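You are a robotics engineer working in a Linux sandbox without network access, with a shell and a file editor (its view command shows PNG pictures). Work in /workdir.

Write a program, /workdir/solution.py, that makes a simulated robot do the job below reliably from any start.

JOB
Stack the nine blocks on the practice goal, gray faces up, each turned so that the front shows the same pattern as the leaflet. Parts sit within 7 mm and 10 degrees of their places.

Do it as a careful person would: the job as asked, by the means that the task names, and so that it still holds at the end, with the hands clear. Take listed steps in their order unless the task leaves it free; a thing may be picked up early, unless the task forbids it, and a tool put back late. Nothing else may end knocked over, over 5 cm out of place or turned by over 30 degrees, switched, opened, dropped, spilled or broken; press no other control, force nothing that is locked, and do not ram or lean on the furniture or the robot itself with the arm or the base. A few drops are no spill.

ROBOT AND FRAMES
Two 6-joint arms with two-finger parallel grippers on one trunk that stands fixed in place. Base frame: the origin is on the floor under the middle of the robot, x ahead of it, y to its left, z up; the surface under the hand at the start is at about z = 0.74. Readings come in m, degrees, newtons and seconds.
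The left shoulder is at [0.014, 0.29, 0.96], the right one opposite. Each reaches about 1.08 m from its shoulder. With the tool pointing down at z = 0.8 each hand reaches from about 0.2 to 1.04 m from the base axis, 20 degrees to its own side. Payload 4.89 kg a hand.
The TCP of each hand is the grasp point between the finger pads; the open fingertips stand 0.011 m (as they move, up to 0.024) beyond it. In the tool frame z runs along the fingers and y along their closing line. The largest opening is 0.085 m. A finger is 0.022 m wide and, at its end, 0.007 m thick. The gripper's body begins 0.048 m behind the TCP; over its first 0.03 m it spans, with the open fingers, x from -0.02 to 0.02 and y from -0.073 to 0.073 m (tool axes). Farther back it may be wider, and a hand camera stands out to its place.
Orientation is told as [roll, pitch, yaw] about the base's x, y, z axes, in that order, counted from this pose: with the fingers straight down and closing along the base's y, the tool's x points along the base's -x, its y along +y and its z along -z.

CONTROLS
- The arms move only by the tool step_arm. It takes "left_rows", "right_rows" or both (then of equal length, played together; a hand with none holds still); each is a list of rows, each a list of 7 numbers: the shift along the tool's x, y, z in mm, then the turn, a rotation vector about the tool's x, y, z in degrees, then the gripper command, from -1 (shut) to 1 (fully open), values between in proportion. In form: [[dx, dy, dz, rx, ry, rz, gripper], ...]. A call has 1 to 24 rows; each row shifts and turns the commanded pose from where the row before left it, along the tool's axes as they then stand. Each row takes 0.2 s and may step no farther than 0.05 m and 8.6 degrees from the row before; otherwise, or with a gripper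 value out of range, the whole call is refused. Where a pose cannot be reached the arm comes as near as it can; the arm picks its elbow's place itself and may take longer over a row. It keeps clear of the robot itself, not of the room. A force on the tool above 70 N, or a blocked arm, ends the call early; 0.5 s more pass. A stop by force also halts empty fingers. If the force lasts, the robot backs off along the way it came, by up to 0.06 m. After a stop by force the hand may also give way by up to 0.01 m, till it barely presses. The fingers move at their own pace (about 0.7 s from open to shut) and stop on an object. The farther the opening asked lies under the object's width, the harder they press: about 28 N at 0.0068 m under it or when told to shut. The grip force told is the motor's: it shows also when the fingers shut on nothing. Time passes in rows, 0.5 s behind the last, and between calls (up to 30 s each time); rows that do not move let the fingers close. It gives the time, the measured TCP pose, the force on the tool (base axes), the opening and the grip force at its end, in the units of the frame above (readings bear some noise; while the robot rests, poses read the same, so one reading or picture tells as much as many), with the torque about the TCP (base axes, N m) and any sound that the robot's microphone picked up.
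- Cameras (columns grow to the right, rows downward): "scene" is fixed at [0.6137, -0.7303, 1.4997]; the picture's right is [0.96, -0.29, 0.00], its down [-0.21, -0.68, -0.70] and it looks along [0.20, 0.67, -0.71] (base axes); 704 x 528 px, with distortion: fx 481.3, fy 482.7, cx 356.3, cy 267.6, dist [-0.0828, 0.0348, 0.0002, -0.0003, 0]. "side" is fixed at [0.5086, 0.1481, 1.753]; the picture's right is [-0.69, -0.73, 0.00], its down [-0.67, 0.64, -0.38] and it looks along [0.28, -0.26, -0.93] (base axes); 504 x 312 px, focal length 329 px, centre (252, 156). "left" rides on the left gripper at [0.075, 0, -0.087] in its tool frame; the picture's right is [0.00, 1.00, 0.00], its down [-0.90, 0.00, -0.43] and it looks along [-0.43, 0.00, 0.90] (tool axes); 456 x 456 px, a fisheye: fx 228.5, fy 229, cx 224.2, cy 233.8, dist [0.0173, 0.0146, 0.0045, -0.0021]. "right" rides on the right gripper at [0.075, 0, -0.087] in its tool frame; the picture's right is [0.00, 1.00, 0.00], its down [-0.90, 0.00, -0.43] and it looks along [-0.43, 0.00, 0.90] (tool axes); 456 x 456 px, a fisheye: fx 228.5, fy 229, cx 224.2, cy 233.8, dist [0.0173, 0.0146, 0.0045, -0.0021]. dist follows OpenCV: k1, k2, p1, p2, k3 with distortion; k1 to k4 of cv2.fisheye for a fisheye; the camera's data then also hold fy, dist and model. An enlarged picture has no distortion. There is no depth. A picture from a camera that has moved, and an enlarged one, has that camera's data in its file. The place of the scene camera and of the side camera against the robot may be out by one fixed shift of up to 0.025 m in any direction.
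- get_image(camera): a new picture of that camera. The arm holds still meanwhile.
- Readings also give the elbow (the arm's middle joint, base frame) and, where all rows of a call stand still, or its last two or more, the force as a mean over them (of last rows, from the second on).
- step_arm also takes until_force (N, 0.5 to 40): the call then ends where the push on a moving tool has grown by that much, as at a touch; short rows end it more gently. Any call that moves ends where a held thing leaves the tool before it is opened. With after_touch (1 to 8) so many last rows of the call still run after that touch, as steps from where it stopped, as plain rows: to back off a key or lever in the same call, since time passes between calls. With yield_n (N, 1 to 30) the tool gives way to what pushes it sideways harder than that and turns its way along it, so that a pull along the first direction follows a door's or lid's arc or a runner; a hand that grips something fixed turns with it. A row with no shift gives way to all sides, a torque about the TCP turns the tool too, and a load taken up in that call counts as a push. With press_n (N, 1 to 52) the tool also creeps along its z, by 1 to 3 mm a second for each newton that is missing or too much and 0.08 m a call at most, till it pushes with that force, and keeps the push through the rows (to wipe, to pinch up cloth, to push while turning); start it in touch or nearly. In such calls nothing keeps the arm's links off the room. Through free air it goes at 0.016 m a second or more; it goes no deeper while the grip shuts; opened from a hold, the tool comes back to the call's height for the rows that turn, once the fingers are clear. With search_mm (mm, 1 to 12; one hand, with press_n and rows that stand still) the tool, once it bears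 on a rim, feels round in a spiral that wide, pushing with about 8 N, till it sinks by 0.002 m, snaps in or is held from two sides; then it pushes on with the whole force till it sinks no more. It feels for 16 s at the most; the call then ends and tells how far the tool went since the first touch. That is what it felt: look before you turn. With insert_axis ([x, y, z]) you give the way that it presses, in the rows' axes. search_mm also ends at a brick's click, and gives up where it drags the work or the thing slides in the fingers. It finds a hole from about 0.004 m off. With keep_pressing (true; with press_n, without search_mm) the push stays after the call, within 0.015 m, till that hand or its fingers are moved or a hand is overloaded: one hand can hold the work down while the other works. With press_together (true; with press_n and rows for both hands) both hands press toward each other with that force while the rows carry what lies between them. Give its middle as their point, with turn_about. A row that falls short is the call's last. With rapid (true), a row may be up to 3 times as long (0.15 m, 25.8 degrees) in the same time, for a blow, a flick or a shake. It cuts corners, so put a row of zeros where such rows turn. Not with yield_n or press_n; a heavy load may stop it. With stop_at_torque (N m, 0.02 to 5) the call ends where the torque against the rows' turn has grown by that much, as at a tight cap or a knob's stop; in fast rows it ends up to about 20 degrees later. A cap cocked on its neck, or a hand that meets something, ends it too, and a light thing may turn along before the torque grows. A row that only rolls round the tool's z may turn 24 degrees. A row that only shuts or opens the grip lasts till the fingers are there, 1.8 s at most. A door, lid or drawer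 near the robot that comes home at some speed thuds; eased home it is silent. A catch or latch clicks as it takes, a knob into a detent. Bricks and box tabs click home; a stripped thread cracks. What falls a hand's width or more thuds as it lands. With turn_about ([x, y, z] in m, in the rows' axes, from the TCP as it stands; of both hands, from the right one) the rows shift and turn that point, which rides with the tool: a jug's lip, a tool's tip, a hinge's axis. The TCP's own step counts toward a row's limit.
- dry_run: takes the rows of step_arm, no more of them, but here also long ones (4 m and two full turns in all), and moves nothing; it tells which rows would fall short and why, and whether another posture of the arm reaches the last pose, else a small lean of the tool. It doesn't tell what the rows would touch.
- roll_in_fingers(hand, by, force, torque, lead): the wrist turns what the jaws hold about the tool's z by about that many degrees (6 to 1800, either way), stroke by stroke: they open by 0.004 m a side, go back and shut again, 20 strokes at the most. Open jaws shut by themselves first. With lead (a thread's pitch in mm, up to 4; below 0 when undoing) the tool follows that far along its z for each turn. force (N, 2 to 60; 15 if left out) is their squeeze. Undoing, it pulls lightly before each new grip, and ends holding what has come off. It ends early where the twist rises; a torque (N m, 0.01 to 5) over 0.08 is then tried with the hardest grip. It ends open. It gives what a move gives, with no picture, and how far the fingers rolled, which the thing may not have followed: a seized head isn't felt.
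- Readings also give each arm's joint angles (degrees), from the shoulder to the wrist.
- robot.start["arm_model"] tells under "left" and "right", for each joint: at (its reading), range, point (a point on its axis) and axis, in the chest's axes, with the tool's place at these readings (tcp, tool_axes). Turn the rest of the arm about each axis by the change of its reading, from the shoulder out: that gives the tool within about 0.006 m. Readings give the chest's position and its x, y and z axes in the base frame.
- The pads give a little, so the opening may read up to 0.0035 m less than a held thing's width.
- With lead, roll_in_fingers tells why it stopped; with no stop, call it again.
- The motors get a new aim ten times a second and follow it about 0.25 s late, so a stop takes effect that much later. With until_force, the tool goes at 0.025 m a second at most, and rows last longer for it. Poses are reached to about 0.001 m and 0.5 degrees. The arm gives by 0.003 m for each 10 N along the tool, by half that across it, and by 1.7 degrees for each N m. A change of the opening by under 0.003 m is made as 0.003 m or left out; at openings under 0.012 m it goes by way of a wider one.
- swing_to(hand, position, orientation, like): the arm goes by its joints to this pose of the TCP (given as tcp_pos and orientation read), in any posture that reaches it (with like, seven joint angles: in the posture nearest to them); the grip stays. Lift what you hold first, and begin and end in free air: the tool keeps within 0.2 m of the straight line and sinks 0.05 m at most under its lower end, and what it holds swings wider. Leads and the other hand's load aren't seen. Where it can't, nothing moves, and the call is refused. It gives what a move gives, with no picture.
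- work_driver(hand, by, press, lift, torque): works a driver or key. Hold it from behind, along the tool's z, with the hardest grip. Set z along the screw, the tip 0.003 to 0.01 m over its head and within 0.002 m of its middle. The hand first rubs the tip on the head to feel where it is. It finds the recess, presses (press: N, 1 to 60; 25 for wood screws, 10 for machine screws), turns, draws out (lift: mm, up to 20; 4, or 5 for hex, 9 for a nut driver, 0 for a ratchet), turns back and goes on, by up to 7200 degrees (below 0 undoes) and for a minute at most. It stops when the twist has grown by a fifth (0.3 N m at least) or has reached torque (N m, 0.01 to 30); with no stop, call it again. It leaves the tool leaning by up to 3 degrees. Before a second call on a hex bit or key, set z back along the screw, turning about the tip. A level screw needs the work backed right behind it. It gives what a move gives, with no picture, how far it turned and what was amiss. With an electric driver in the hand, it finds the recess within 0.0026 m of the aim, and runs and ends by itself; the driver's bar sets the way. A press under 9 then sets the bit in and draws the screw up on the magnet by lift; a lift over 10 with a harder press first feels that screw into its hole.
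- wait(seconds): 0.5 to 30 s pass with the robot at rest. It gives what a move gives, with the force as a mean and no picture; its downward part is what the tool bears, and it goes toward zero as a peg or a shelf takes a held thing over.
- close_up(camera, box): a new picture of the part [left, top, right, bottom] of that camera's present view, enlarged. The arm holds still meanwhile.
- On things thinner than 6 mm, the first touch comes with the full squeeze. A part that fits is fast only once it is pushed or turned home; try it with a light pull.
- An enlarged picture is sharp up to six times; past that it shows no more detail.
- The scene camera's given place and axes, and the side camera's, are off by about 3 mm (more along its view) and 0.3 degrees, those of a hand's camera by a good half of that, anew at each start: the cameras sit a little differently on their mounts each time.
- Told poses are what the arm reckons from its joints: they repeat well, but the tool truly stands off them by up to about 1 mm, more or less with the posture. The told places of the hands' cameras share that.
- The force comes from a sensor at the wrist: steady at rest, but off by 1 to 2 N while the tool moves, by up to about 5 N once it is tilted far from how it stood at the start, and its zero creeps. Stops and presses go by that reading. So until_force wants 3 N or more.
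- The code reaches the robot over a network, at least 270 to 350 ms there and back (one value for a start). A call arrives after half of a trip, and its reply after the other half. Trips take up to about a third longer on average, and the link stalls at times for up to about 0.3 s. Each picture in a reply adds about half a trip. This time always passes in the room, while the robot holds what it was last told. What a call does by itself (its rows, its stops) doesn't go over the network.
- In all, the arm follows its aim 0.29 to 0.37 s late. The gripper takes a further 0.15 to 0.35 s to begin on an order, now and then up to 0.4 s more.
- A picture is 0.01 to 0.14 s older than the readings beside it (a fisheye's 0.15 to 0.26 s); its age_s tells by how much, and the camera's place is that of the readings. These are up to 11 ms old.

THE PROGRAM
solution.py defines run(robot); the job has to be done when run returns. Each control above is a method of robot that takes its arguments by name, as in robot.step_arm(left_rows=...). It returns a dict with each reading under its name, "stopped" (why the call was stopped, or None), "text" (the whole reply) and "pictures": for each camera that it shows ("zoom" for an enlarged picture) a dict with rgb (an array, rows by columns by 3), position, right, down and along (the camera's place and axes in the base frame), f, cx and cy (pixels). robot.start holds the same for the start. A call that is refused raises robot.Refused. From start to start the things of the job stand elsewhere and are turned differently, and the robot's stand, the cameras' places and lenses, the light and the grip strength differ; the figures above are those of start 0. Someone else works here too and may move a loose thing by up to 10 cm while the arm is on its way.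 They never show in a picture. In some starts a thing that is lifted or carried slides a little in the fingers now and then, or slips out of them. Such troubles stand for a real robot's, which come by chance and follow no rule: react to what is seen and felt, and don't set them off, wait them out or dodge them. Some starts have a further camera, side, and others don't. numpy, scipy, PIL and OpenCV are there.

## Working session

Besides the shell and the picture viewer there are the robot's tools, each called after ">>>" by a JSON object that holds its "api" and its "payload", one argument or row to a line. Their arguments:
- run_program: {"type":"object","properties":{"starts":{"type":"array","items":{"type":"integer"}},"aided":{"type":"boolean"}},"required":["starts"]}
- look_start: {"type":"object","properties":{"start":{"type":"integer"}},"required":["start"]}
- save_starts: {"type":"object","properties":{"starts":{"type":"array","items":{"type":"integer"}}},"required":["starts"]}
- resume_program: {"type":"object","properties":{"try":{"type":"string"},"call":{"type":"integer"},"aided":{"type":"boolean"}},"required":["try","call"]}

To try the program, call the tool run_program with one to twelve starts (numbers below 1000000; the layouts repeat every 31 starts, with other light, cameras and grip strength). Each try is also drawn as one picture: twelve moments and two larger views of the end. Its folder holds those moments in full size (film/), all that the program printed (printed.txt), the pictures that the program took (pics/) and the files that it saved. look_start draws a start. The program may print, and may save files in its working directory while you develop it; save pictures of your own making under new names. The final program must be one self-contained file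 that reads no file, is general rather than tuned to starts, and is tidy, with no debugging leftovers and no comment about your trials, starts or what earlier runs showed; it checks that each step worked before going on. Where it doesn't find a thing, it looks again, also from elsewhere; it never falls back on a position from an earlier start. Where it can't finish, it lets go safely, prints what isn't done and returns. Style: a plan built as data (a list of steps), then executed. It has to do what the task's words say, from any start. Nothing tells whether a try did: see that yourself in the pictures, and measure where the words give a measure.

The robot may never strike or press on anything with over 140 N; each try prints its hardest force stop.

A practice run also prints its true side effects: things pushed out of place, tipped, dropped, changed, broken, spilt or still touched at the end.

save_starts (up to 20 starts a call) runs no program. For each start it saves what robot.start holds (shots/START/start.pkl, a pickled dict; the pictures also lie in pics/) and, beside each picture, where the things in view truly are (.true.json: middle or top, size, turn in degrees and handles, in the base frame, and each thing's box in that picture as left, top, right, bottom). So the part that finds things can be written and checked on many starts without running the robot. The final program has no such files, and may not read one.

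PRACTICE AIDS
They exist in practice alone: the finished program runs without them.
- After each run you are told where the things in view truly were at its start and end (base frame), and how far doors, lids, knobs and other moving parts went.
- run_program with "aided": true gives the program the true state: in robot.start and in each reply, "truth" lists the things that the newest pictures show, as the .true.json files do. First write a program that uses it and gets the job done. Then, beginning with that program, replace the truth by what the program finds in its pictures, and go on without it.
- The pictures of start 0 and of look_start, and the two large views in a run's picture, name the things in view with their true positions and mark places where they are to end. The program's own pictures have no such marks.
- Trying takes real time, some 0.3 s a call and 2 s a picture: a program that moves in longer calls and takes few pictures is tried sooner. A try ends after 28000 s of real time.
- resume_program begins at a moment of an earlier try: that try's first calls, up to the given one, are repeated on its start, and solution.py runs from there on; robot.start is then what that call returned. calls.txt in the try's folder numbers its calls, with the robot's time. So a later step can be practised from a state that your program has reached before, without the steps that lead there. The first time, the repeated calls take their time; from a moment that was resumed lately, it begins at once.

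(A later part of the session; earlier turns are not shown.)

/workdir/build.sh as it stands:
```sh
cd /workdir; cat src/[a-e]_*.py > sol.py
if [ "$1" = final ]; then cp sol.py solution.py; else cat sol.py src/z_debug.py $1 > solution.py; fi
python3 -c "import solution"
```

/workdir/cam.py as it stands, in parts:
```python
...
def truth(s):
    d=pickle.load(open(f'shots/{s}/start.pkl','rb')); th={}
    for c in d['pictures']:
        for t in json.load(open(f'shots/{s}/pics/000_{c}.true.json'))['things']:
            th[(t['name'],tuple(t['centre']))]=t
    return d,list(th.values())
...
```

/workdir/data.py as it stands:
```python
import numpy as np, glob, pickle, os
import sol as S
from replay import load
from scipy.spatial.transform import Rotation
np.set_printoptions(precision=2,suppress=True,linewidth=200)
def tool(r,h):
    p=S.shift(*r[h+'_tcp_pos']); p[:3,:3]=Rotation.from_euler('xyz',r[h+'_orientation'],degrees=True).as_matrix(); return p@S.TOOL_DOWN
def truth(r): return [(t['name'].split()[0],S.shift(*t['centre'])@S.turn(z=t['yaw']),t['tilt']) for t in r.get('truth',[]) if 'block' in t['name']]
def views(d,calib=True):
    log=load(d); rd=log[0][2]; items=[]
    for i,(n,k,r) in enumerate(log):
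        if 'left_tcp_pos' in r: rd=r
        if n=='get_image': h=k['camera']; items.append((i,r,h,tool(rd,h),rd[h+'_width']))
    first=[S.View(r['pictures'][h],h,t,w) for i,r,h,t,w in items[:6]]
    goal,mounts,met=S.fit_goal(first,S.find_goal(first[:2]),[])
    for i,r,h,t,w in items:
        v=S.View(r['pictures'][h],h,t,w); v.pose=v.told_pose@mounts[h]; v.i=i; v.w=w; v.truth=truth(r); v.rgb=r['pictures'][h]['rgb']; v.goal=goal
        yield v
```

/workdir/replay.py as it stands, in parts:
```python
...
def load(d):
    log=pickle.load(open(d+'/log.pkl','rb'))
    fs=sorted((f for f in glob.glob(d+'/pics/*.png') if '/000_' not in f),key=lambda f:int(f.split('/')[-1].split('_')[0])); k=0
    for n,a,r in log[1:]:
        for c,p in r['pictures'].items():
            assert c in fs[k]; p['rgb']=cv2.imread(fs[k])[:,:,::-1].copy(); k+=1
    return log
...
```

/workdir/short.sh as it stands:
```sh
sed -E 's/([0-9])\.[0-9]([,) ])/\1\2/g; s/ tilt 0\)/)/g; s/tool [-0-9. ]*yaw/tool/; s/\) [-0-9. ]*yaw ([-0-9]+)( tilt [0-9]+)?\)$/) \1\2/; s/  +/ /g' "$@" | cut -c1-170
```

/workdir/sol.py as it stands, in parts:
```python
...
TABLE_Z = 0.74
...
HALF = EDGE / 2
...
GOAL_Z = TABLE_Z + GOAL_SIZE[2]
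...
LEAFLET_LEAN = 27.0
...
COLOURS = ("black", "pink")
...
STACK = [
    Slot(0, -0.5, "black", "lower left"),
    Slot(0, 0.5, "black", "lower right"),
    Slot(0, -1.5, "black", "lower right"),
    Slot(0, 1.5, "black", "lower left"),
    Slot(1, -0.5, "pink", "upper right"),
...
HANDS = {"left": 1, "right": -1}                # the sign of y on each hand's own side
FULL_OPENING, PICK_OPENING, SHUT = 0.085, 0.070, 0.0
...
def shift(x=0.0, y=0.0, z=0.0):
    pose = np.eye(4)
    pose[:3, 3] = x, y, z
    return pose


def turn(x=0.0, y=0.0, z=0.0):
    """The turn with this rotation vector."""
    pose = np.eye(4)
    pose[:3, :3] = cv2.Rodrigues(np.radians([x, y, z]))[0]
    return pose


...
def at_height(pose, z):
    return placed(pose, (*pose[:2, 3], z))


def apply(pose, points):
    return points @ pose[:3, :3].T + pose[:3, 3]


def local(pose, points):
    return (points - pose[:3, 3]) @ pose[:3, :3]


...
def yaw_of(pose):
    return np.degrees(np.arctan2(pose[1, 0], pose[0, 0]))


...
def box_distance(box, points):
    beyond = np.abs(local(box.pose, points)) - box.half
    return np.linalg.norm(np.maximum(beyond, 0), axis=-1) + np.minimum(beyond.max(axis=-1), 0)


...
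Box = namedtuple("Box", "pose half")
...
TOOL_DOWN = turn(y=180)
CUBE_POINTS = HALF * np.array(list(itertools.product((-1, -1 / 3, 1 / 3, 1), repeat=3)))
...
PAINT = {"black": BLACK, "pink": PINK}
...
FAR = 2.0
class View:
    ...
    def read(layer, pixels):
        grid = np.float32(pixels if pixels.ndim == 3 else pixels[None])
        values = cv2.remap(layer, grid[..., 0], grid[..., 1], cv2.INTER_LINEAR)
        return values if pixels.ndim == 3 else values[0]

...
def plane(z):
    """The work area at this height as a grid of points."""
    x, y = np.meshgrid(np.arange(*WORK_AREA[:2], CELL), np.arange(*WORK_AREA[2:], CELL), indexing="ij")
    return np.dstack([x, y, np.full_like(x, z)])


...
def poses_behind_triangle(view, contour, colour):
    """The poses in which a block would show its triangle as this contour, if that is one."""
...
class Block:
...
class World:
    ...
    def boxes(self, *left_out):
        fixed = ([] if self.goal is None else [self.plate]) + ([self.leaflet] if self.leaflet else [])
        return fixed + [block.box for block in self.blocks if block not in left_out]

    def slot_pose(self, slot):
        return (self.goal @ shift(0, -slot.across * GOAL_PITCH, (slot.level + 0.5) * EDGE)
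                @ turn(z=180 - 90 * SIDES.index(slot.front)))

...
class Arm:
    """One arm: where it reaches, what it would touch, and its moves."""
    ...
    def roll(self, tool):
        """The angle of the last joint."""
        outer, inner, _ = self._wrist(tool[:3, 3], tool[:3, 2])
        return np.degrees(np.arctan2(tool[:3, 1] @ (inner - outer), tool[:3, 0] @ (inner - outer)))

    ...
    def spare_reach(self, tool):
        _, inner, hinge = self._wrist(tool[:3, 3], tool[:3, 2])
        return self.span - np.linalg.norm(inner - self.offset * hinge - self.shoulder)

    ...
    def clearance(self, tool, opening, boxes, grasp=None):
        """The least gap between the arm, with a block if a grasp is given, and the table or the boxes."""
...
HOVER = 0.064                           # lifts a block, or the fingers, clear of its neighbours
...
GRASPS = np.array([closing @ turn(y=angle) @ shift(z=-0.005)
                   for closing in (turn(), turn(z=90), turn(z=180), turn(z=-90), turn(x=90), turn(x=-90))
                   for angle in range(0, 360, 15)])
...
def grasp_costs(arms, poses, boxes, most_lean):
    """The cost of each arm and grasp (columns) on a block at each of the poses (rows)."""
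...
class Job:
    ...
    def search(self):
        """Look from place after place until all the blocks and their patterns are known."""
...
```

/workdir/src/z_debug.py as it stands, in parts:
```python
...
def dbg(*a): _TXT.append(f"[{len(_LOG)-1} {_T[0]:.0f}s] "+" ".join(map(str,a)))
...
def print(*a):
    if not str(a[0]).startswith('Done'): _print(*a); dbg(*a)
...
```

```bash
cd /workdir && cat > t21.py <<'E'
import faulthandler,time
from data import *
from sol import *
rng=np.random.default_rng(0); n=err=0; t0=time.time()
for d in sorted(glob.glob('runs/01[01]_start*'))+sorted(glob.glob('runs/009_start*')):
    if 'start15' in d: continue
    for v in views(d):
        faulthandler.dump_traceback_later(20,exit=True)
        for colour in COLOURS:
            paint=cv2.resize(v.share[...,PAINT[colour]]*(v.free_range==FAR),None,fx=3,fy=3)
            for th in (0.2,0.3,0.4,0.5,0.7):
                for c in cv2.findContours(np.uint8(paint>th),cv2.RETR_LIST,cv2.CHAIN_APPROX_NONE)[0]:
                    if 300<cv2.contourArea(c)<60000:
                        n+=1
                        try: r=poses_behind_triangle(v,(c[:,0]-1)/3,colour); assert np.isfinite(r).all()
                        except Exception as e: err+=1; print(repr(e)[:200])
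    print(d,n,err,flush=True)
    if time.time()-t0>300: break
E
python3 t21.py 2>&1 | tail
```

```text
runs/010_start6 55440 0
runs/010_start7 76865 0
runs/010_start9 84460 0
runs/011_start12 95597 0
runs/011_start13 102748 0
runs/011_start14 112243 0
runs/011_start16 121109 0
runs/011_start7 143549 0
runs/009_start1 147972 0
runs/009_start11 154144 0
```

```bash
cd /workdir && sh build.sh
```

```text
(no output)
```

>>> {"api": "run_program", "payload": {
  "starts": [15,17,19,20,21,22,23,24,25,26],
  "aided": true
}}

```text
start 15: the program ran to its end; ended at 519 s after 203 calls; force stops 0; side effects: none; picture: runs/012_start15/film.png
truly, at the start (base frame, m): black practice block middle [0.853, 0.433, 0.765], turned 111.0 degrees; black practice block middle [0.701, -0.125, 0.765], turned -168.0 degrees; black practice block middle [0.708, -0.348, 0.765], turned -32.0 degrees; black practice block middle [0.942, 0.218, 0.765], turned -140.0 degrees; pink practice block middle [0.939, 0.342, 0.765], turned 157.0 degrees; pink practice block middle [0.764, 0.18, 0.765], turned -47.0 degrees; pink practice block middle [0.961, -0.336, 0.765], turned -85.0 degrees; pink practice block middle [0.784, 0.294, 0.765], turned -96.0 degrees; black practice block middle [0.808, -0.195, 0.765], turned 176.0 degrees
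truly, at the end (base frame, m): black practice block middle [0.865, 0.079, 0.795], turned 0.0 degrees; black practice block middle [0.865, 0.026, 0.795], turned 180.0 degrees; black practice block middle [0.865, -0.08, 0.795], turned 180.0 degrees; black practice block middle [0.865, -0.001, 0.948], turned 90.0 degrees; pink practice block middle [0.866, -0.025, 0.897], turned 180.0 degrees; pink practice block middle [0.866, 0.026, 0.846], turned -90.0 degrees; pink practice block middle [0.866, 0.027, 0.897], turned 0.0 degrees; pink practice block middle [0.865, -0.027, 0.846], turned 90.0 degrees; black practice block middle [0.865, -0.026, 0.795], turned 0.0 degrees
A pink block slipped out of the left hand.
goal (865.2,-0.2,770.0 yaw -0.0 tilt 0.0) {'moves': 11, 'slides': 1, 'travelfail': 1, 'set_down fail': 1} cpu 54

start 17: the program ran to its end; ended at 476 s after 187 calls; force stops 0; side effects: none; picture: runs/012_start17/film.png
truly, at the start (base frame, m): black practice block middle [0.797, 0.445, 0.765], turned -147.0 degrees; black practice block middle [0.727, -0.265, 0.765], turned -94.0 degrees; black practice block middle [0.712, -0.4, 0.765], turned 69.0 degrees; black practice block middle [0.847, 0.138, 0.765], turned -9.0 degrees; pink practice block middle [0.83, 0.265, 0.765], turned 180.0 degrees; pink practice block middle [0.629, 0.072, 0.765], turned -105.0 degrees; pink practice block middle [0.816, -0.329, 0.765], turned 95.0 degrees; pink practice block middle [0.762, 0.177, 0.765], turned -76.0 degrees; black practice block middle [0.95, -0.159, 0.765], turned 102.0 degrees; leaflet middle [1.046, 0.294, 0.873], turned -78.0 degrees
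truly, at the end (base frame, m): black practice block middle [0.815, 0.029, 0.795], turned 0.0 degrees; black practice block middle [0.814, -0.023, 0.795], turned 180.0 degrees; black practice block middle [0.814, -0.077, 0.795], turned 0.0 degrees; black practice block middle [0.816, -0.049, 0.948], turned 90.0 degrees; pink practice block middle [0.815, -0.076, 0.897], turned -179.0 degrees; pink practice block middle [0.814, -0.023, 0.846], turned -90.0 degrees; pink practice block middle [0.816, -0.077, 0.846], turned 90.0 degrees; pink practice block middle [0.815, -0.023, 0.897], turned -1.0 degrees; black practice block middle [0.815, -0.13, 0.795], turned -180.0 degrees
A pink block slipped out of the right hand.
goal (815.3,-49.3,770.0 yaw 0.1 tilt 0.0) {'moves': 11, 'slides': 1, 'still_there fail': 1, 'pick fail': 1, 'travelfail': 1, 'set_down fail': 1} cpu 57

start 19: the program ran to its end; ended at 458 s after 180 calls; force stops 0; side effects: none; picture: runs/012_start19/film.png
truly, at the start (base frame, m): black practice block middle [0.8, 0.297, 0.765], turned 49.0 degrees; black practice block middle [0.746, -0.294, 0.765], turned 0.0 degrees; black practice block middle [0.659, -0.378, 0.765], turned 66.0 degrees; black practice block middle [0.848, 0.134, 0.765], turned -81.0 degrees; pink practice block middle [0.912, 0.242, 0.765], turned 157.0 degrees; pink practice block middle [0.727, 0.093, 0.765], turned 42.0 degrees; pink practice block middle [0.838, -0.437, 0.765], turned 46.0 degrees; pink practice block middle [0.686, 0.218, 0.765], turned -39.0 degrees; black practice block middle [0.886, -0.349, 0.765], turned -20.0 degrees
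truly, at the end (base frame, m): black practice block middle [0.816, -0.1, 0.948], turned 90.0 degrees; black practice block middle [0.815, -0.125, 0.795], turned 0.0 degrees; black practice block middle [0.815, -0.072, 0.795], turned -180.0 degrees; black practice block middle [0.815, -0.02, 0.795], turned 0.0 degrees; pink practice block middle [0.815, -0.126, 0.897], turned -180.0 degrees; pink practice block middle [0.814, -0.127, 0.846], turned 90.0 degrees; pink practice block middle [0.815, -0.072, 0.897], turned 0.0 degrees; pink practice block middle [0.816, -0.073, 0.846], turned -90.0 degrees; black practice block middle [0.816, -0.179, 0.795], turned 180.0 degrees
goal (815.0,-99.2,770.0 yaw 0.0 tilt 0.0) {'moves': 10, 'still_there fail': 1, 'pick fail': 1} cpu 57

start 20: the program ran to its end; ended at 441 s after 174 calls; force stops 0; side effects: none; picture: runs/012_start20/film.png
truly, at the start (base frame, m): black practice block middle [0.761, 0.384, 0.765], turned 4.0 degrees; black practice block middle [0.654, -0.235, 0.765], turned -4.0 degrees; black practice block middle [0.764, -0.408, 0.765], turned -173.0 degrees; black practice block middle [0.87, 0.176, 0.765], turned -162.0 degrees; pink practice block middle [0.889, 0.277, 0.765], turned -171.0 degrees; pink practice block middle [0.655, 0.081, 0.765], turned 55.0 degrees; pink practice block middle [0.914, -0.4, 0.765], turned 91.0 degrees; pink practice block middle [0.75, 0.233, 0.765], turned 23.0 degrees; black practice block middle [0.846, -0.244, 0.765], turned -102.0 degrees
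truly, at the end (base frame, m): black practice block middle [0.815, -0.05, 0.948], turned 90.0 degrees; black practice block middle [0.816, 0.03, 0.795], turned 0.0 degrees; black practice block middle [0.816, -0.13, 0.795], turned -180.0 degrees; black practice block middle [0.814, -0.024, 0.795], turned 180.0 degrees; pink practice block middle [0.815, -0.076, 0.897], turned -180.0 degrees; pink practice block middle [0.815, -0.077, 0.846], turned 90.0 degrees; pink practice block middle [0.816, -0.024, 0.897], turned 0.0 degrees; pink practice block middle [0.816, -0.023, 0.846], turned -90.0 degrees; black practice block middle [0.815, -0.076, 0.795], turned 0.0 degrees
goal (814.9,-50.5,770.0 yaw -0.1 tilt 0.0) {'moves': 9} cpu 46

start 21: the program ran to its end; ended at 499 s after 198 calls; force stops 0; side effects: none; picture: runs/012_start21/film.png
truly, at the start (base frame, m): black practice block middle [0.766, 0.429, 0.765], turned 109.0 degrees; black practice block middle [0.627, -0.154, 0.765], turned 29.0 degrees; black practice block middle [0.748, -0.328, 0.765], turned 61.0 degrees; black practice block middle [0.909, 0.13, 0.765], turned -162.0 degrees; pink practice block middle [0.921, 0.263, 0.765], turned 12.0 degrees; pink practice block middle [0.68, 0.101, 0.765], turned 62.0 degrees; pink practice block middle [0.838, -0.39, 0.765], turned 53.0 degrees; pink practice block middle [0.757, 0.246, 0.765], turned -82.0 degrees; black practice block middle [0.956, -0.199, 0.765], turned -39.0 degrees
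truly, at the end (base frame, m): black practice block middle [0.815, -0.05, 0.948], turned 90.0 degrees; black practice block middle [0.815, 0.029, 0.795], turned 0.0 degrees; black practice block middle [0.815, -0.077, 0.795], turned 0.0 degrees; black practice block middle [0.815, -0.024, 0.795], turned -180.0 degrees; pink practice block middle [0.815, -0.077, 0.897], turned -180.0 degrees; pink practice block middle [0.815, -0.077, 0.846], turned 90.0 degrees; pink practice block middle [0.815, -0.024, 0.897], turned 0.0 degrees; pink practice block middle [0.815, -0.024, 0.846], turned -90.0 degrees; black practice block middle [0.815, -0.129, 0.795], turned -180.0 degrees
A black block slipped out of the right hand.
A pink block slipped out of the left hand.
goal (814.8,-50.4,770.0 yaw -0.1 tilt 0.0) {'moves': 11, 'travelfail': 1, 'set_down fail': 2, 'slides': 2} cpu 60

start 22: the program ran to its end; ended at 413 s after 166 calls; force stops 0; side effects: none; picture: runs/012_start22/film.png
truly, at the start (base frame, m): black practice block middle [0.829, 0.348, 0.765], turned 147.0 degrees; black practice block middle [0.638, -0.148, 0.765], turned -33.0 degrees; black practice block middle [0.705, -0.295, 0.765], turned 49.0 degrees; black practice block middle [0.848, 0.169, 0.765], turned -156.0 degrees; pink practice block middle [0.84, 0.264, 0.765], turned -172.0 degrees; pink practice block middle [0.677, 0.156, 0.765], turned -62.0 degrees; pink practice block middle [0.795, -0.389, 0.765], turned 79.0 degrees; pink practice block middle [0.654, 0.271, 0.765], turned -88.0 degrees; black practice block middle [0.82, -0.277, 0.765], turned -44.0 degrees
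truly, at the end (base frame, m): black practice block middle [0.816, -0.13, 0.795], turned -180.0 degrees; black practice block middle [0.815, -0.076, 0.795], turned 0.0 degrees; black practice block middle [0.815, -0.022, 0.795], turned -180.0 degrees; black practice block middle [0.816, -0.05, 0.948], turned 90.0 degrees; pink practice block middle [0.816, -0.076, 0.897], turned -180.0 degrees; pink practice block middle [0.815, -0.023, 0.846], turned -90.0 degrees; pink practice block middle [0.815, -0.076, 0.846], turned 90.0 degrees; pink practice block middle [0.815, -0.024, 0.897], turned 0.0 degrees; black practice block middle [0.814, 0.03, 0.795], turned 0.0 degrees
goal (815.4,-50.4,770.0 yaw -0.1 tilt 0.0) {'moves': 9, 'gone': 1, 'slides': 3} cpu 48

start 23: the program ran to its end; ended at 513 s after 214 calls; force stops 0; side effects: none; picture: runs/012_start23/film.png
truly, at the start (base frame, m): black practice block middle [0.892, 0.392, 0.765], turned 165.0 degrees; black practice block middle [0.669, -0.19, 0.765], turned 22.0 degrees; black practice block middle [0.694, -0.34, 0.765], turned 51.0 degrees; black practice block middle [0.831, 0.216, 0.765], turned 165.0 degrees; pink practice block middle [0.912, 0.271, 0.765], turned 178.0 degrees; pink practice block middle [0.643, 0.084, 0.765], turned -97.0 degrees; pink practice block middle [0.823, -0.331, 0.765], turned -35.0 degrees; pink practice block middle [0.675, 0.173, 0.765], turned -86.0 degrees; black practice block middle [0.925, -0.202, 0.765], turned 5.0 degrees
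truly, at the end (base frame, m): black practice block middle [0.815, 0.079, 0.795], turned 0.0 degrees; black practice block middle [0.815, -0.027, 0.795], turned 0.0 degrees; black practice block middle [0.815, -0.079, 0.795], turned -180.0 degrees; black practice block middle [0.814, 0.026, 0.795], turned 180.0 degrees; pink practice block middle [0.815, -0.026, 0.846], turned 90.0 degrees; pink practice block middle [0.816, 0.026, 0.846], turned -90.0 degrees; pink practice block middle [0.814, -0.027, 0.897], turned -180.0 degrees; pink practice block middle [0.815, 0.027, 0.897], turned 0.0 degrees; black practice block middle [0.816, -0.001, 0.948], turned 90.0 degrees
A black block slipped out of the left hand.
A black block slipped out of the right hand.
A black block slipped out of the right hand.
A pink block slipped out of the left hand.
goal (814.9,-0.3,770.0 yaw -0.1 tilt 0.0) {'moves': 13, 'travelfail': 1, 'set_down fail': 4} cpu 69

start 24: the program ran to its end; ended at 427 s after 170 calls; force stops 0; side effects: none; picture: runs/012_start24/film.png
truly, at the start (base frame, m): black practice block middle [0.913, 0.366, 0.765], turned -125.0 degrees; black practice block middle [0.691, -0.238, 0.765], turned -19.0 degrees; black practice block middle [0.805, -0.336, 0.765], turned -139.0 degrees; black practice block middle [1.008, 0.064, 0.765], turned -20.0 degrees; pink practice block middle [0.868, 0.17, 0.765], turned -102.0 degrees; pink practice block middle [0.726, 0.15, 0.765], turned -56.0 degrees; pink practice block middle [1.0, -0.368, 0.765], turned -81.0 degrees; pink practice block middle [0.803, 0.279, 0.765], turned -77.0 degrees; black practice block middle [0.92, -0.293, 0.765], turned -16.0 degrees
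truly, at the end (base frame, m): black practice block middle [0.866, 0.029, 0.795], turned 0.0 degrees; black practice block middle [0.865, -0.076, 0.795], turned 0.0 degrees; black practice block middle [0.865, -0.024, 0.795], turned 180.0 degrees; black practice block middle [1.008, 0.064, 0.765], turned -20.0 degrees; pink practice block middle [0.865, -0.024, 0.846], turned -90.0 degrees; pink practice block middle [0.865, -0.076, 0.846], turned 90.0 degrees; pink practice block middle [0.866, -0.076, 0.897], turned 180.0 degrees; pink practice block middle [0.866, -0.024, 0.897], turned 0.0 degrees; black practice block middle [0.865, -0.128, 0.795], turned 180.0 degrees
Stopped: the block that has to be moved next can't be found or reached.
Not done: row 4, place +0.0: black triangle upper left
Not done: check the front against the leaflet's pattern
goal (865.4,-49.8,770.0 yaw -0.1 tilt 0.0) {'moves': 9} cpu 48

start 25: the program ran to its end; ended at 433 s after 172 calls; force stops 0; side effects: none; picture: runs/012_start25/film.png
truly, at the start (base frame, m): black practice block middle [0.806, 0.428, 0.765], turned -103.0 degrees; black practice block middle [0.728, -0.164, 0.765], turned -6.0 degrees; black practice block middle [0.662, -0.262, 0.765], turned 64.0 degrees; black practice block middle [0.95, 0.239, 0.765], turned 103.0 degrees; pink practice block middle [0.832, 0.188, 0.765], turned 140.0 degrees; pink practice block middle [0.639, 0.155, 0.765], turned -79.0 degrees; pink practice block middle [0.886, -0.299, 0.765], turned 73.0 degrees; pink practice block middle [0.655, 0.257, 0.765], turned -174.0 degrees; black practice block middle [0.96, -0.102, 0.765], turned -31.0 degrees
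truly, at the end (base frame, m): black practice block middle [0.815, 0.079, 0.795], turned 0.0 degrees; black practice block middle [0.816, -0.027, 0.795], turned 0.0 degrees; black practice block middle [0.816, 0.026, 0.795], turned -180.0 degrees; black practice block middle [0.814, -0.001, 0.948], turned 90.0 degrees; pink practice block middle [0.816, -0.026, 0.846], turned 90.0 degrees; pink practice block middle [0.815, 0.026, 0.846], turned -90.0 degrees; pink practice block middle [0.815, -0.027, 0.897], turned -180.0 degrees; pink practice block middle [0.815, 0.027, 0.897], turned 0.0 degrees; black practice block middle [0.815, -0.08, 0.795], turned 179.0 degrees
goal (815.1,-0.2,770.0 yaw -0.0 tilt 0.0) {'moves': 9, 'slides': 1} cpu 48

start 26: the program ran to its end; ended at 530 s after 219 calls; force stops 0; side effects: none; picture: runs/012_start26/film.png
truly, at the start (base frame, m): black practice block middle [0.863, 0.287, 0.765], turned 178.0 degrees; black practice block middle [0.738, -0.183, 0.765], turned -161.0 degrees; black practice block middle [0.759, -0.452, 0.765], turned 177.0 degrees; black practice block middle [0.93, 0.118, 0.765], turned -176.0 degrees; pink practice block middle [0.915, 0.203, 0.765], turned -180.0 degrees; pink practice block middle [0.724, 0.025, 0.765], turned -93.0 degrees; pink practice block middle [1.017, -0.31, 0.765], turned 159.0 degrees; pink practice block middle [0.699, 0.112, 0.765], turned -74.0 degrees; black practice block middle [0.844, -0.31, 0.765], turned -30.0 degrees
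truly, at the end (base frame, m): black practice block middle [0.865, -0.022, 0.795], turned 0.0 degrees; black practice block middle [0.865, -0.073, 0.795], turned 180.0 degrees; black practice block middle [0.865, -0.179, 0.795], turned -180.0 degrees; black practice block middle [0.866, -0.099, 0.948], turned 91.0 degrees; pink practice block middle [0.866, -0.073, 0.897], turned 0.0 degrees; pink practice block middle [0.865, -0.073, 0.846], turned -90.0 degrees; pink practice block middle [0.866, -0.126, 0.897], turned 180.0 degrees; pink practice block middle [0.865, -0.125, 0.846], turned 90.0 degrees; black practice block middle [0.865, -0.126, 0.795], turned 0.0 degrees
goal (865.1,-100.6,770.0 yaw -0.1 tilt 0.0) {'moves': 12} cpu 58
```

```bash
cd /workdir && for s in 24 26 22; do sh short.sh runs/012_start$s/dbg.txt | grep -v -e 'result \[[-0. ]*\] 0' -e final -e 'travel failed' -e 'set_down failed' -e slipped| tail -n +9; echo; done; grep -h -A1 -e 'left the tool' runs/012_start*/dbg.txt | cut -c1-170; grep -h grasp runs/012_start*/dbg.txt
```

```text
[23 84s] + new black (912,366,765 yaw -124) True
[23 84s] MOVE black (806,-337,765 yaw -139) right tool 40) -> (865,-23,795 yaw 179) -0
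[39 122s] MOVE black (691,-237,765 yaw -18) right tool 71) -> (865,-76,795 yaw -0) 89
[54 152s] MOVE black (912,366,765 yaw -124) left tool -34) -> (865,29,795 yaw -0) 89
[70 192s] MOVE black (920,-292,765 yaw -15) right tool 74) -> (865,-129,795 yaw 179) -90
[87 232s] MOVE pink (868,170,765 yaw -101) left tool -11 tilt 15) -> (865,-23,846 yaw -90) -0 tilt 15
[103 270s] MOVE pink (725,150,765 yaw -55) right tool -55) -> (865,-76,846 yaw 89) 89
[120 311s] MOVE pink (803,280,765 yaw -76) left tool -76 tilt 15) -> (865,-23,897 yaw -0) -0 tilt 15
[137 352s] MOVE pink (1000,-368,765 yaw -80) right tool 9 tilt 15) -> (810,-240,765 yaw -90) 0 tilt 15
[153 387s] MOVE pink (809,-239,765 yaw -90) right tool -0 tilt 15) -> (865,-76,897 yaw 179) -90 tilt 15
[169 421s] Stopped: the block that has to be moved next can't be found or reached.
[169 421s] Not done: row 4, place +0.0: black triangle upper left
[169 421s] Not done: check the front against the leaflet's pattern
[170 427s] goal (865,-49,770 yaw -0) [array([ 1, 0, -2.4]), array([ 1, 1, -3.8])] (1067,330,863 yaw -3 tilt 27)

[24 87s] + new black (863,287,765 yaw 177) True
[24 87s] MOVE black (737,-184,765 yaw -160) right tool 19) -> (865,-74,795 yaw 179) -0
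[40 124s] MOVE black (844,-311,765 yaw -29) right tool 60) -> (865,-127,795 yaw -0) 89
[55 154s] MOVE black (863,287,765 yaw 177) left tool 87 tilt 15) -> (865,-21,795 yaw -0) -90 tilt 15
[72 196s] MOVE black (757,-453,765 yaw 177) right tool -92) -> (865,-179,795 yaw 179) -90
[88 233s] result [ 0 -0 0.1] 0.3
[88 233s] MOVE pink (723,26,765 yaw -92) right tool 87) -> (865,-74,846 yaw -90) 89
[104 268s] MOVE pink (698,112,765 yaw -74) right tool 105) -> (865,-127,846 yaw 89) -90
[120 304s] MOVE pink (915,202,765 yaw 179) left tool 89) -> (810,100,765 yaw 45) -45
[136 343s] MOVE pink (810,100,765 yaw 44) right tool 44 tilt 15) -> (865,-74,897 yaw -0) -0 tilt 15
[153 383s] result [ 1 -0. 0. ] 1.2
[153 383s] MOVE pink (1018,-313,765 yaw 158) right tool -21 tilt 30) -> (890,-300,765 yaw 135) -45 tilt 30
[168 412s] result [ 0 -1. 0.2] 0.3
[168 412s] MOVE pink (890,-301,765 yaw 135) right tool 45) -> (865,-127,897 yaw 179) 89
[183 444s] MOVE black (930,117,765 yaw -176) left tool 3 tilt 15) -> (810,100,765 yaw 135) -45 tilt 15
[199 481s] MOVE black (810,100,765 yaw 134) right tool 44 tilt 15) -> (865,-100,947 yaw 89) -0 tilt 15
[216 521s] result [1 0 0. ] 0.1
[219 530s] goal (865,-100,770 yaw -0) [array([ 0, -1, -2.9]), array([-0, -1. , -3.1])] (1109,217,863 yaw 15 tilt 27)

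[20 73s] + new black (830,348,765 yaw 147) True
[20 73s] + new black (900,191,765 yaw 2 tilt 6) False
[20 73s] MOVE black (705,-295,765 yaw 48) right tool -41) -> (815,-24,795 yaw 179) 89
[36 112s] result [-0 1. 0. ] 0.3
[36 112s] MOVE black (638,-148,765 yaw -32) right tool 57) -> (815,-76,795 yaw -0) 89
[51 141s] MOVE black (820,-277,765 yaw -43) right tool 46) -> (815,28,795 yaw -0) 89
[66 172s] result [-1. 1 0. ] 0.8
[66 172s] MOVE black (830,348,765 yaw 147) left tool 57 tilt 15) -> (815,-129,795 yaw 179) 89 tilt 15
[71 189s] - gone black (900,191,765 yaw 2 tilt 6)
[82 214s] MOVE pink (677,155,765 yaw -62) right tool 27) -> (815,-24,846 yaw -90) -0
[91 240s] grasp [-0 0 13.7] change [-0 0 8.3] 0 q 0.13 0.97
[98 253s] MOVE pink (794,-389,765 yaw 78) right tool 78) -> (815,-76,846 yaw 89) 89
[113 284s] MOVE pink (654,271,765 yaw -87) left tool -87 tilt 15) -> (815,-24,897 yaw -0) -0 tilt 15
[123 312s] grasp [3 0 7.8] change [ 2 -0. 1.8] 5 q 0.17 0.95
[125 317s] grasp [ 1 -0 11.8] change [-1 -0 4. ] 1 q 0.66 0.9
[130 326s] MOVE pink (840,263,765 yaw -172) left tool -82 tilt 15) -> (815,-76,897 yaw 179) -90 tilt 15
[146 361s] MOVE black (848,168,765 yaw -156) left tool 113 tilt 15) -> (815,-50,947 yaw 89) -0 tilt 15
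[162 399s] result [1 0 0. ] 0.3
[166 413s] goal (815,-50,770 yaw -0) [array([ 0, -0, 3. ]), array([-1, 1. , -4.5])] (1010,299,863 yaw 3 tilt 27)

[111 291s]     stopped in row 7 (left hand): the held thing left the tool [0.9192, 0.2458, 0.8949] 0.0132 [0.3, 0.2, 0.7] [('heard', 'thud')]
[111 291s]   travel failed left (919.2,245.8,894.9 yaw 139.7 tilt 13.1) (865.3,-38.0,916.2 yaw 89.6 tilt 14.9)
--
[115 307s]     stopped in row 5 (right hand): the held thing left the tool [0.8625, -0.228, 0.8547] 0.022 [-0.2, 0.3, 0.0] 
[115 307s]   travel failed right (862.5,-228.0,854.7 yaw -87.1 tilt 0.1) (816.1,-88.4,915.1 yaw -89.9 tilt 0.2)
--
[47 142s]     stopped in row 5 (right hand): the held thing left the tool [0.7731, -0.2355, 0.8456] 0.0129 [-0.1, 0.7, -0.2] 
[47 142s]   travel failed right (773.1,-235.5,845.6 yaw 128.2 tilt 0.3) (814.9,-89.1,864.5 yaw 90.1 tilt 0.1)
--
[158 402s]     stopped in row 4 (left hand): the held thing left the tool [0.9204, 0.2619, 0.8347] 0.0399 [-0.1, -0.5, 0.0] 
[158 402s]    set_down failed
--
[61 170s]     stopped in row 22 (left hand): the held thing left the tool [0.8307, 0.1484, 0.8743] 0.0152 [0.5, 0.7, 0.3] [('heard', 'thud')]
[61 170s]   travel failed left (830.7,148.4,874.3 yaw 121.6 tilt 0.2) (816.6,91.3,865.4 yaw 90.0 tilt 0.0)
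--
[90 239s]     stopped in row 4 (right hand): the held thing left the tool [0.9237, -0.2011, 0.8347] 0.0276 [-0.4, 0.1, 0.0] 
[90 239s]    set_down failed
--
[101 264s]     stopped in row 4 (right hand): the held thing left the tool [0.917, -0.2046, 0.8341] 0.0372 [-0.7, -0.1, -1.0] 
[101 264s]    set_down failed
--
[143 358s]     stopped in row 4 (left hand): the held thing left the tool [0.9122, 0.2702, 0.835] 0.0388 [0.0, 0.7, 0.3] 
[143 358s]    set_down failed
[31 103s]   grasp [ 1.5  0.1 42.8] change [ 0.8 -0.1 37.9] 0.7 q 0.02 0.96
[64 179s]   grasp [ 0.3 -0.3 13.2] change [0.6 0.4 7.3] 0.6 q 0.16 0.9
[78 217s]   grasp [-0.4 -0.3 12.4] change [-0.4 -1.7  6.8] 0.3 q 0.18 0.89
[171 434s]   grasp [ 2.6 -0.4 12.4] change [ 2.1 -0.4  6.7] 4.0 q 0.13 0.95
[91 240s]   grasp [-0.9  0.2 13.7] change [-0.2  0.3  8.3] 0.7 q 0.13 0.97
[123 312s]   grasp [3.2 0.3 7.8] change [ 2.9 -0.   1.8] 5.6 q 0.17 0.95
[125 317s]   grasp [ 1.4 -0.2 11.8] change [-1.9 -0.5  4. ] 1.9 q 0.66 0.9
[48 145s]   grasp [-0.6  0.   6.6] change [-0.3  2.3 -0.2] 0.2 q 0.89 0.89
```

View /workdir/runs/012_start24/film.png

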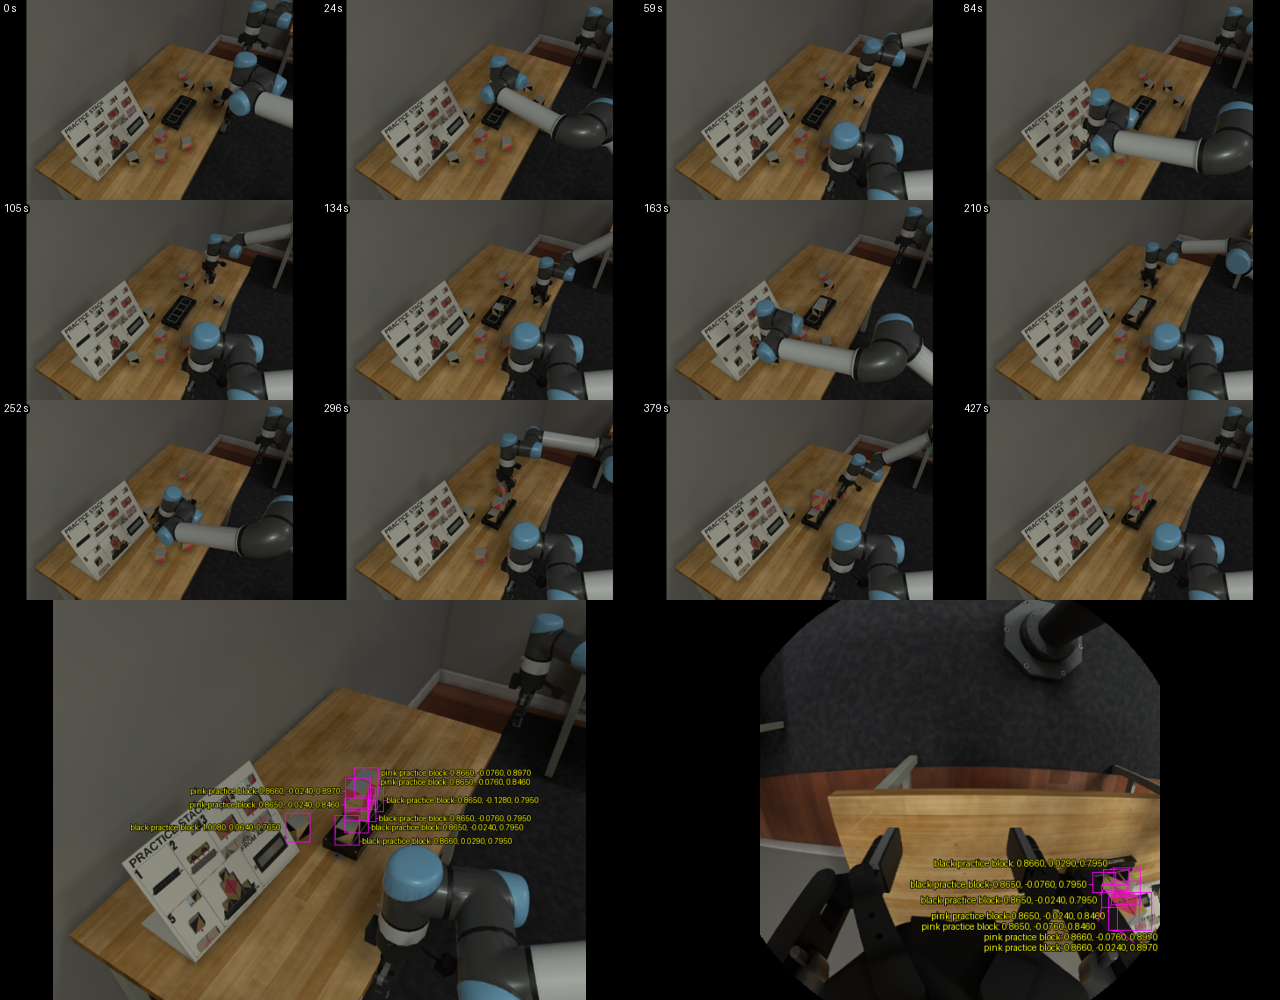

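```bash
cd /workdir && cat > lay.py <<'E'
import glob,re,json,pickle,numpy as np
from sol import *
np.set_printoptions(precision=3,suppress=True,linewidth=200)
def layouts():
    L={}
    for f in sorted(glob.glob('runs/*/dbg.txt')):
        s=int(f.split('start')[1].split('/')[0])%31
        m=re.search(r'goal \(([-\d.]+),([-\d.]+),.*\] \(([-\d.]+),([-\d.]+),([-\d.]+) yaw ([-\d.]+)',open(f).read())
        if m: L[s]=list(map(float,m.groups()))
    for s,(gx,gy,lx,ly,lz,lyaw) in sorted(L.items()):
        B={}
        for f in glob.glob(f'shots/{s}/pics/*.true.json'):
            j=json.load(open(f)); j=j if isinstance(j,list) else j.get('things',j)
            for t in j:
                if 'block' in t['name']: B[tuple(t['centre'])]=(t['name'].split()[0],t['yaw'])
        class R: start=pickle.load(open(f'shots/{s}/start.pkl','rb'))
        def make(gx=gx,gy=gy,lx=lx,ly=ly,lz=lz,lyaw=lyaw,B=B):
            w=World(); w.goal=shift(gx/1e3,gy/1e3,GOAL_Z)
            w.leaflet=Box(shift(lx/1e3,ly/1e3,lz/1e3)@turn(z=lyaw)@turn(y=LEAFLET_LEAN),np.array([0.02,0.23,0.1485]))
            g=plane(0); w.bare_table=(g[...,0]>0.56)&(g[...,0]<1.15)&(abs(g[...,1])<0.65)
            for c,(col,yaw) in B.items():
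                b=Block(at_height(shift(*c),TABLE_Z+HALF)@turn(z=yaw),col); b.votes[COLOURS.index(col),0]=20; w.blocks.append(b)
            return w
        yield s,R,make
E
cat > t22.py <<'E'
from lay import *
rng=np.random.default_rng(0); N=a=b=0
for s,R,make in layouts():
    w=make(); arms=[Arm(R,h) for h in HANDS]
    bare=[w.plate,w.leaflet]; full=bare+[Box(w.slot_pose(x),np.full(3,HALF)) for x in STACK[:-1]]
    f=lambda p,bx:grasp_costs(arms,[p],bx,50).min()
    out=[f'{k.pose[:2,3]} {f(k.pose,bare):.1f} {f(k.pose,full):.1f}' for k in w.blocks if f(k.pose,full)>1]
    bad=[]
    for k in w.blocks:
        for _ in range(5):
            p=shift(*turn(z=rng.uniform(0,360))[:3,0]*rng.uniform(0.04,0.1))@k.pose
            if min(box_distance(x,apply(p,CUBE_POINTS)).min() for x in w.boxes(k))<0.005 or p[0,3]<0.59: continue
            N+=1
            if np.isinf(f(p,full)):
                a+=1
                if np.isinf(f(p,bare)): b+=1; bad.append((*np.round(p[:2,3],2).tolist(),round(float(box_distance(w.leaflet,p[:3,3])),2)))
    print(s,len(w.blocks),out,bad)
print(N,a,b)
E
python3 t22.py
```

```text
1 9 [] []
2 9 [] []
3 9 [] []
4 9 [] []
5 9 [] []
6 9 [] []
7 9 [] []
8 9 ['[ 1.025 -0.286] 1.0 1.0'] []
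9 9 [] []
10 9 [] []
11 9 ['[ 1.006 -0.147] 1.0 1.0'] []
12 9 [] []
13 9 [] []
14 9 [] []
15 9 [] []
16 9 [] []
17 9 [] []
18 9 [] []
19 9 [] []
20 9 [] []
21 9 [] []
22 9 [] []
23 9 [] []
24 9 ['[1.008 0.064] inf inf'] [(1.07, 0.08, 0.04), (1.04, 0.03, 0.07), (1.08, 0.07, 0.06)]
25 9 [] []
26 9 [] [(1.09, -0.28, 0.25)]
867 10 4
```

```bash
cd /workdir && cat > t23.py <<'E'
from lay import *
for s,R,make in layouts():
    if s!=24: continue
    w=make(); arms=[Arm(R,h) for h in HANDS]; k=max(w.blocks,key=lambda b:b.pose[0,3])
    print(arms[0].span,arms[0].offset,arms[0].wrist_length,arms[0].tool_length,arms[0].roll_limit, local(w.leaflet.pose,k.pose[:3,3]))
    for t in k.pose@GRASPS:
        if -t[2,2]>0.45 and t[0,2]>-0.01:
            for arm in arms:
                print(arm.hand,round(yaw_of(t@TOOL_DOWN)),t[:3,2],'reach',np.array([arm.spare_reach(shift(z=r)@t) for r in (0,HOVER)]),'roll',round(arm.roll(t)),'gap',np.array([[arm.clearance(shift(z=r)@t,PICK_OPENING,[b]) for r in (0,HOVER)] for b in (w.plate,w.leaflet)]).ravel())
E
python3 t23.py
```

```text
0.8089474654901132 -0.13402977 0.09993035999999998 0.24202852000000002 170.0 [ 0.004 -0.269 -0.108]
left -20 [ 0.814 -0.296 -0.5  ] reach [0.055 0.066] roll -4 gap [-0.015  0.032 -0.015 -0.008]
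right -20 [ 0.814 -0.296 -0.5  ] reach [-0.06  -0.052] roll -29 gap [-0.027  0.032 -0.015 -0.008]
left -20 [ 0.664 -0.242 -0.707] reach [0.047 0.052] roll -6 gap [ 0.01   0.061 -0.016 -0.008]
right -20 [ 0.664 -0.242 -0.707] reach [-0.056 -0.053] roll -37 gap [ 0.01   0.061 -0.016 -0.008]
left -20 [ 0.47  -0.171 -0.866] reach [0.016 0.016] roll -7 gap [ 0.01   0.074 -0.02  -0.008]
right -20 [ 0.47  -0.171 -0.866] reach [-0.074 -0.075] roll -40 gap [ 0.01   0.074 -0.02  -0.008]
left -20 [ 0.243 -0.089 -0.966] reach [-0.034 -0.038] roll -7 gap [ 0.011  0.075 -0.027 -0.008]
right -20 [ 0.243 -0.089 -0.966] reach [-0.106 -0.11 ] roll -41 gap [ 0.011  0.075 -0.027 -0.008]
left -20 [ 0. -0. -1.] reach [-0.097 -0.102] roll -7 gap [ 0.012  0.076 -0.027 -0.009]
right -20 [ 0. -0. -1.] reach [-0.148 -0.154] roll -40 gap [ 0.012  0.076 -0.027 -0.009]
left 70 [ 0.296  0.814 -0.5  ] reach [-0.123 -0.121] roll 100 gap [-0.015  0.037 -0.015  0.037]
right 70 [ 0.296  0.814 -0.5  ] reach [-0.036 -0.028] roll 41 gap [-0.016  0.037 -0.015  0.037]
left 70 [ 0.242  0.664 -0.707] reach [-0.112 -0.113] roll 94 gap [0.01  0.065 0.01  0.036]
right 70 [ 0.242  0.664 -0.707] reach [-0.04  -0.037] roll 49 gap [0.01  0.065 0.01  0.036]
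left 70 [ 0.171  0.47  -0.866] reach [-0.104 -0.108] roll 90 gap [0.01  0.064 0.01  0.035]
right 70 [ 0.171  0.47  -0.866] reach [-0.064 -0.066] roll 52 gap [0.01  0.064 0.01  0.035]
left 70 [ 0.089  0.243 -0.966] reach [-0.099 -0.104] roll 86 gap [0.011 0.064 0.011 0.035]
right 70 [ 0.089  0.243 -0.966] reach [-0.102 -0.107] roll 52 gap [0.011 0.064 0.011 0.035]
left 70 [ 0.  0. -1.] reach [-0.097 -0.102] roll 83 gap [ 0.012  0.064 -0.011  0.018]
right 70 [ 0.  0. -1.] reach [-0.148 -0.154] roll 50 gap [ 0.012  0.064 -0.011  0.018]
left 160 [-0.  0. -1.] reach [-0.097 -0.102] roll 173 gap [ 0.012  0.076 -0.027 -0.009]
right 160 [-0.  0. -1.] reach [-0.148 -0.154] roll 140 gap [ 0.012  0.076 -0.027 -0.009]
left 160 [ 0.243 -0.089 -0.966] reach [-0.034 -0.038] roll 173 gap [ 0.011  0.075 -0.027 -0.008]
right 160 [ 0.243 -0.089 -0.966] reach [-0.106 -0.11 ] roll 139 gap [ 0.011  0.075 -0.027 -0.008]
left 160 [ 0.47  -0.171 -0.866] reach [0.016 0.016] roll 173 gap [ 0.01   0.074 -0.02  -0.008]
right 160 [ 0.47  -0.171 -0.866] reach [-0.074 -0.075] roll 140 gap [ 0.01   0.074 -0.02  -0.008]
left 160 [ 0.664 -0.242 -0.707] reach [0.047 0.052] roll 174 gap [ 0.01   0.074 -0.016 -0.008]
right 160 [ 0.664 -0.242 -0.707] reach [-0.056 -0.053] roll 143 gap [ 0.01   0.074 -0.016 -0.008]
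left 160 [ 0.814 -0.296 -0.5  ] reach [0.055 0.066] roll 176 gap [-0.007  0.057 -0.013 -0.008]
right 160 [ 0.814 -0.296 -0.5  ] reach [-0.06  -0.052] roll 151 gap [-0.027  0.037 -0.013 -0.008]
left -110 [-0. -0. -1.] reach [-0.097 -0.102] roll -97 gap [ 0.012  0.064 -0.019  0.01 ]
right -110 [-0. -0. -1.] reach [-0.148 -0.154] roll -130 gap [ 0.012  0.064 -0.019  0.01 ]
left -110 [ 0.089  0.243 -0.966] reach [-0.099 -0.104] roll -94 gap [ 0.011  0.064 -0.004  0.025]
right -110 [ 0.089  0.243 -0.966] reach [-0.102 -0.107] roll -128 gap [ 0.011  0.064 -0.004  0.025]
left -110 [ 0.171  0.47  -0.866] reach [-0.104 -0.108] roll -90 gap [0.01  0.064 0.01  0.035]
right -110 [ 0.171  0.47  -0.866] reach [-0.064 -0.066] roll -128 gap [0.01  0.064 0.01  0.035]
left -110 [ 0.242  0.664 -0.707] reach [-0.112 -0.113] roll -86 gap [0.01  0.065 0.01  0.036]
right -110 [ 0.242  0.664 -0.707] reach [-0.04  -0.037] roll -131 gap [0.01  0.065 0.01  0.036]
left -110 [ 0.296  0.814 -0.5  ] reach [-0.123 -0.121] roll -80 gap [0.011 0.066 0.011 0.037]
right -110 [ 0.296  0.814 -0.5  ] reach [-0.036 -0.028] roll -139 gap [-0.016  0.048  0.011  0.037]
```

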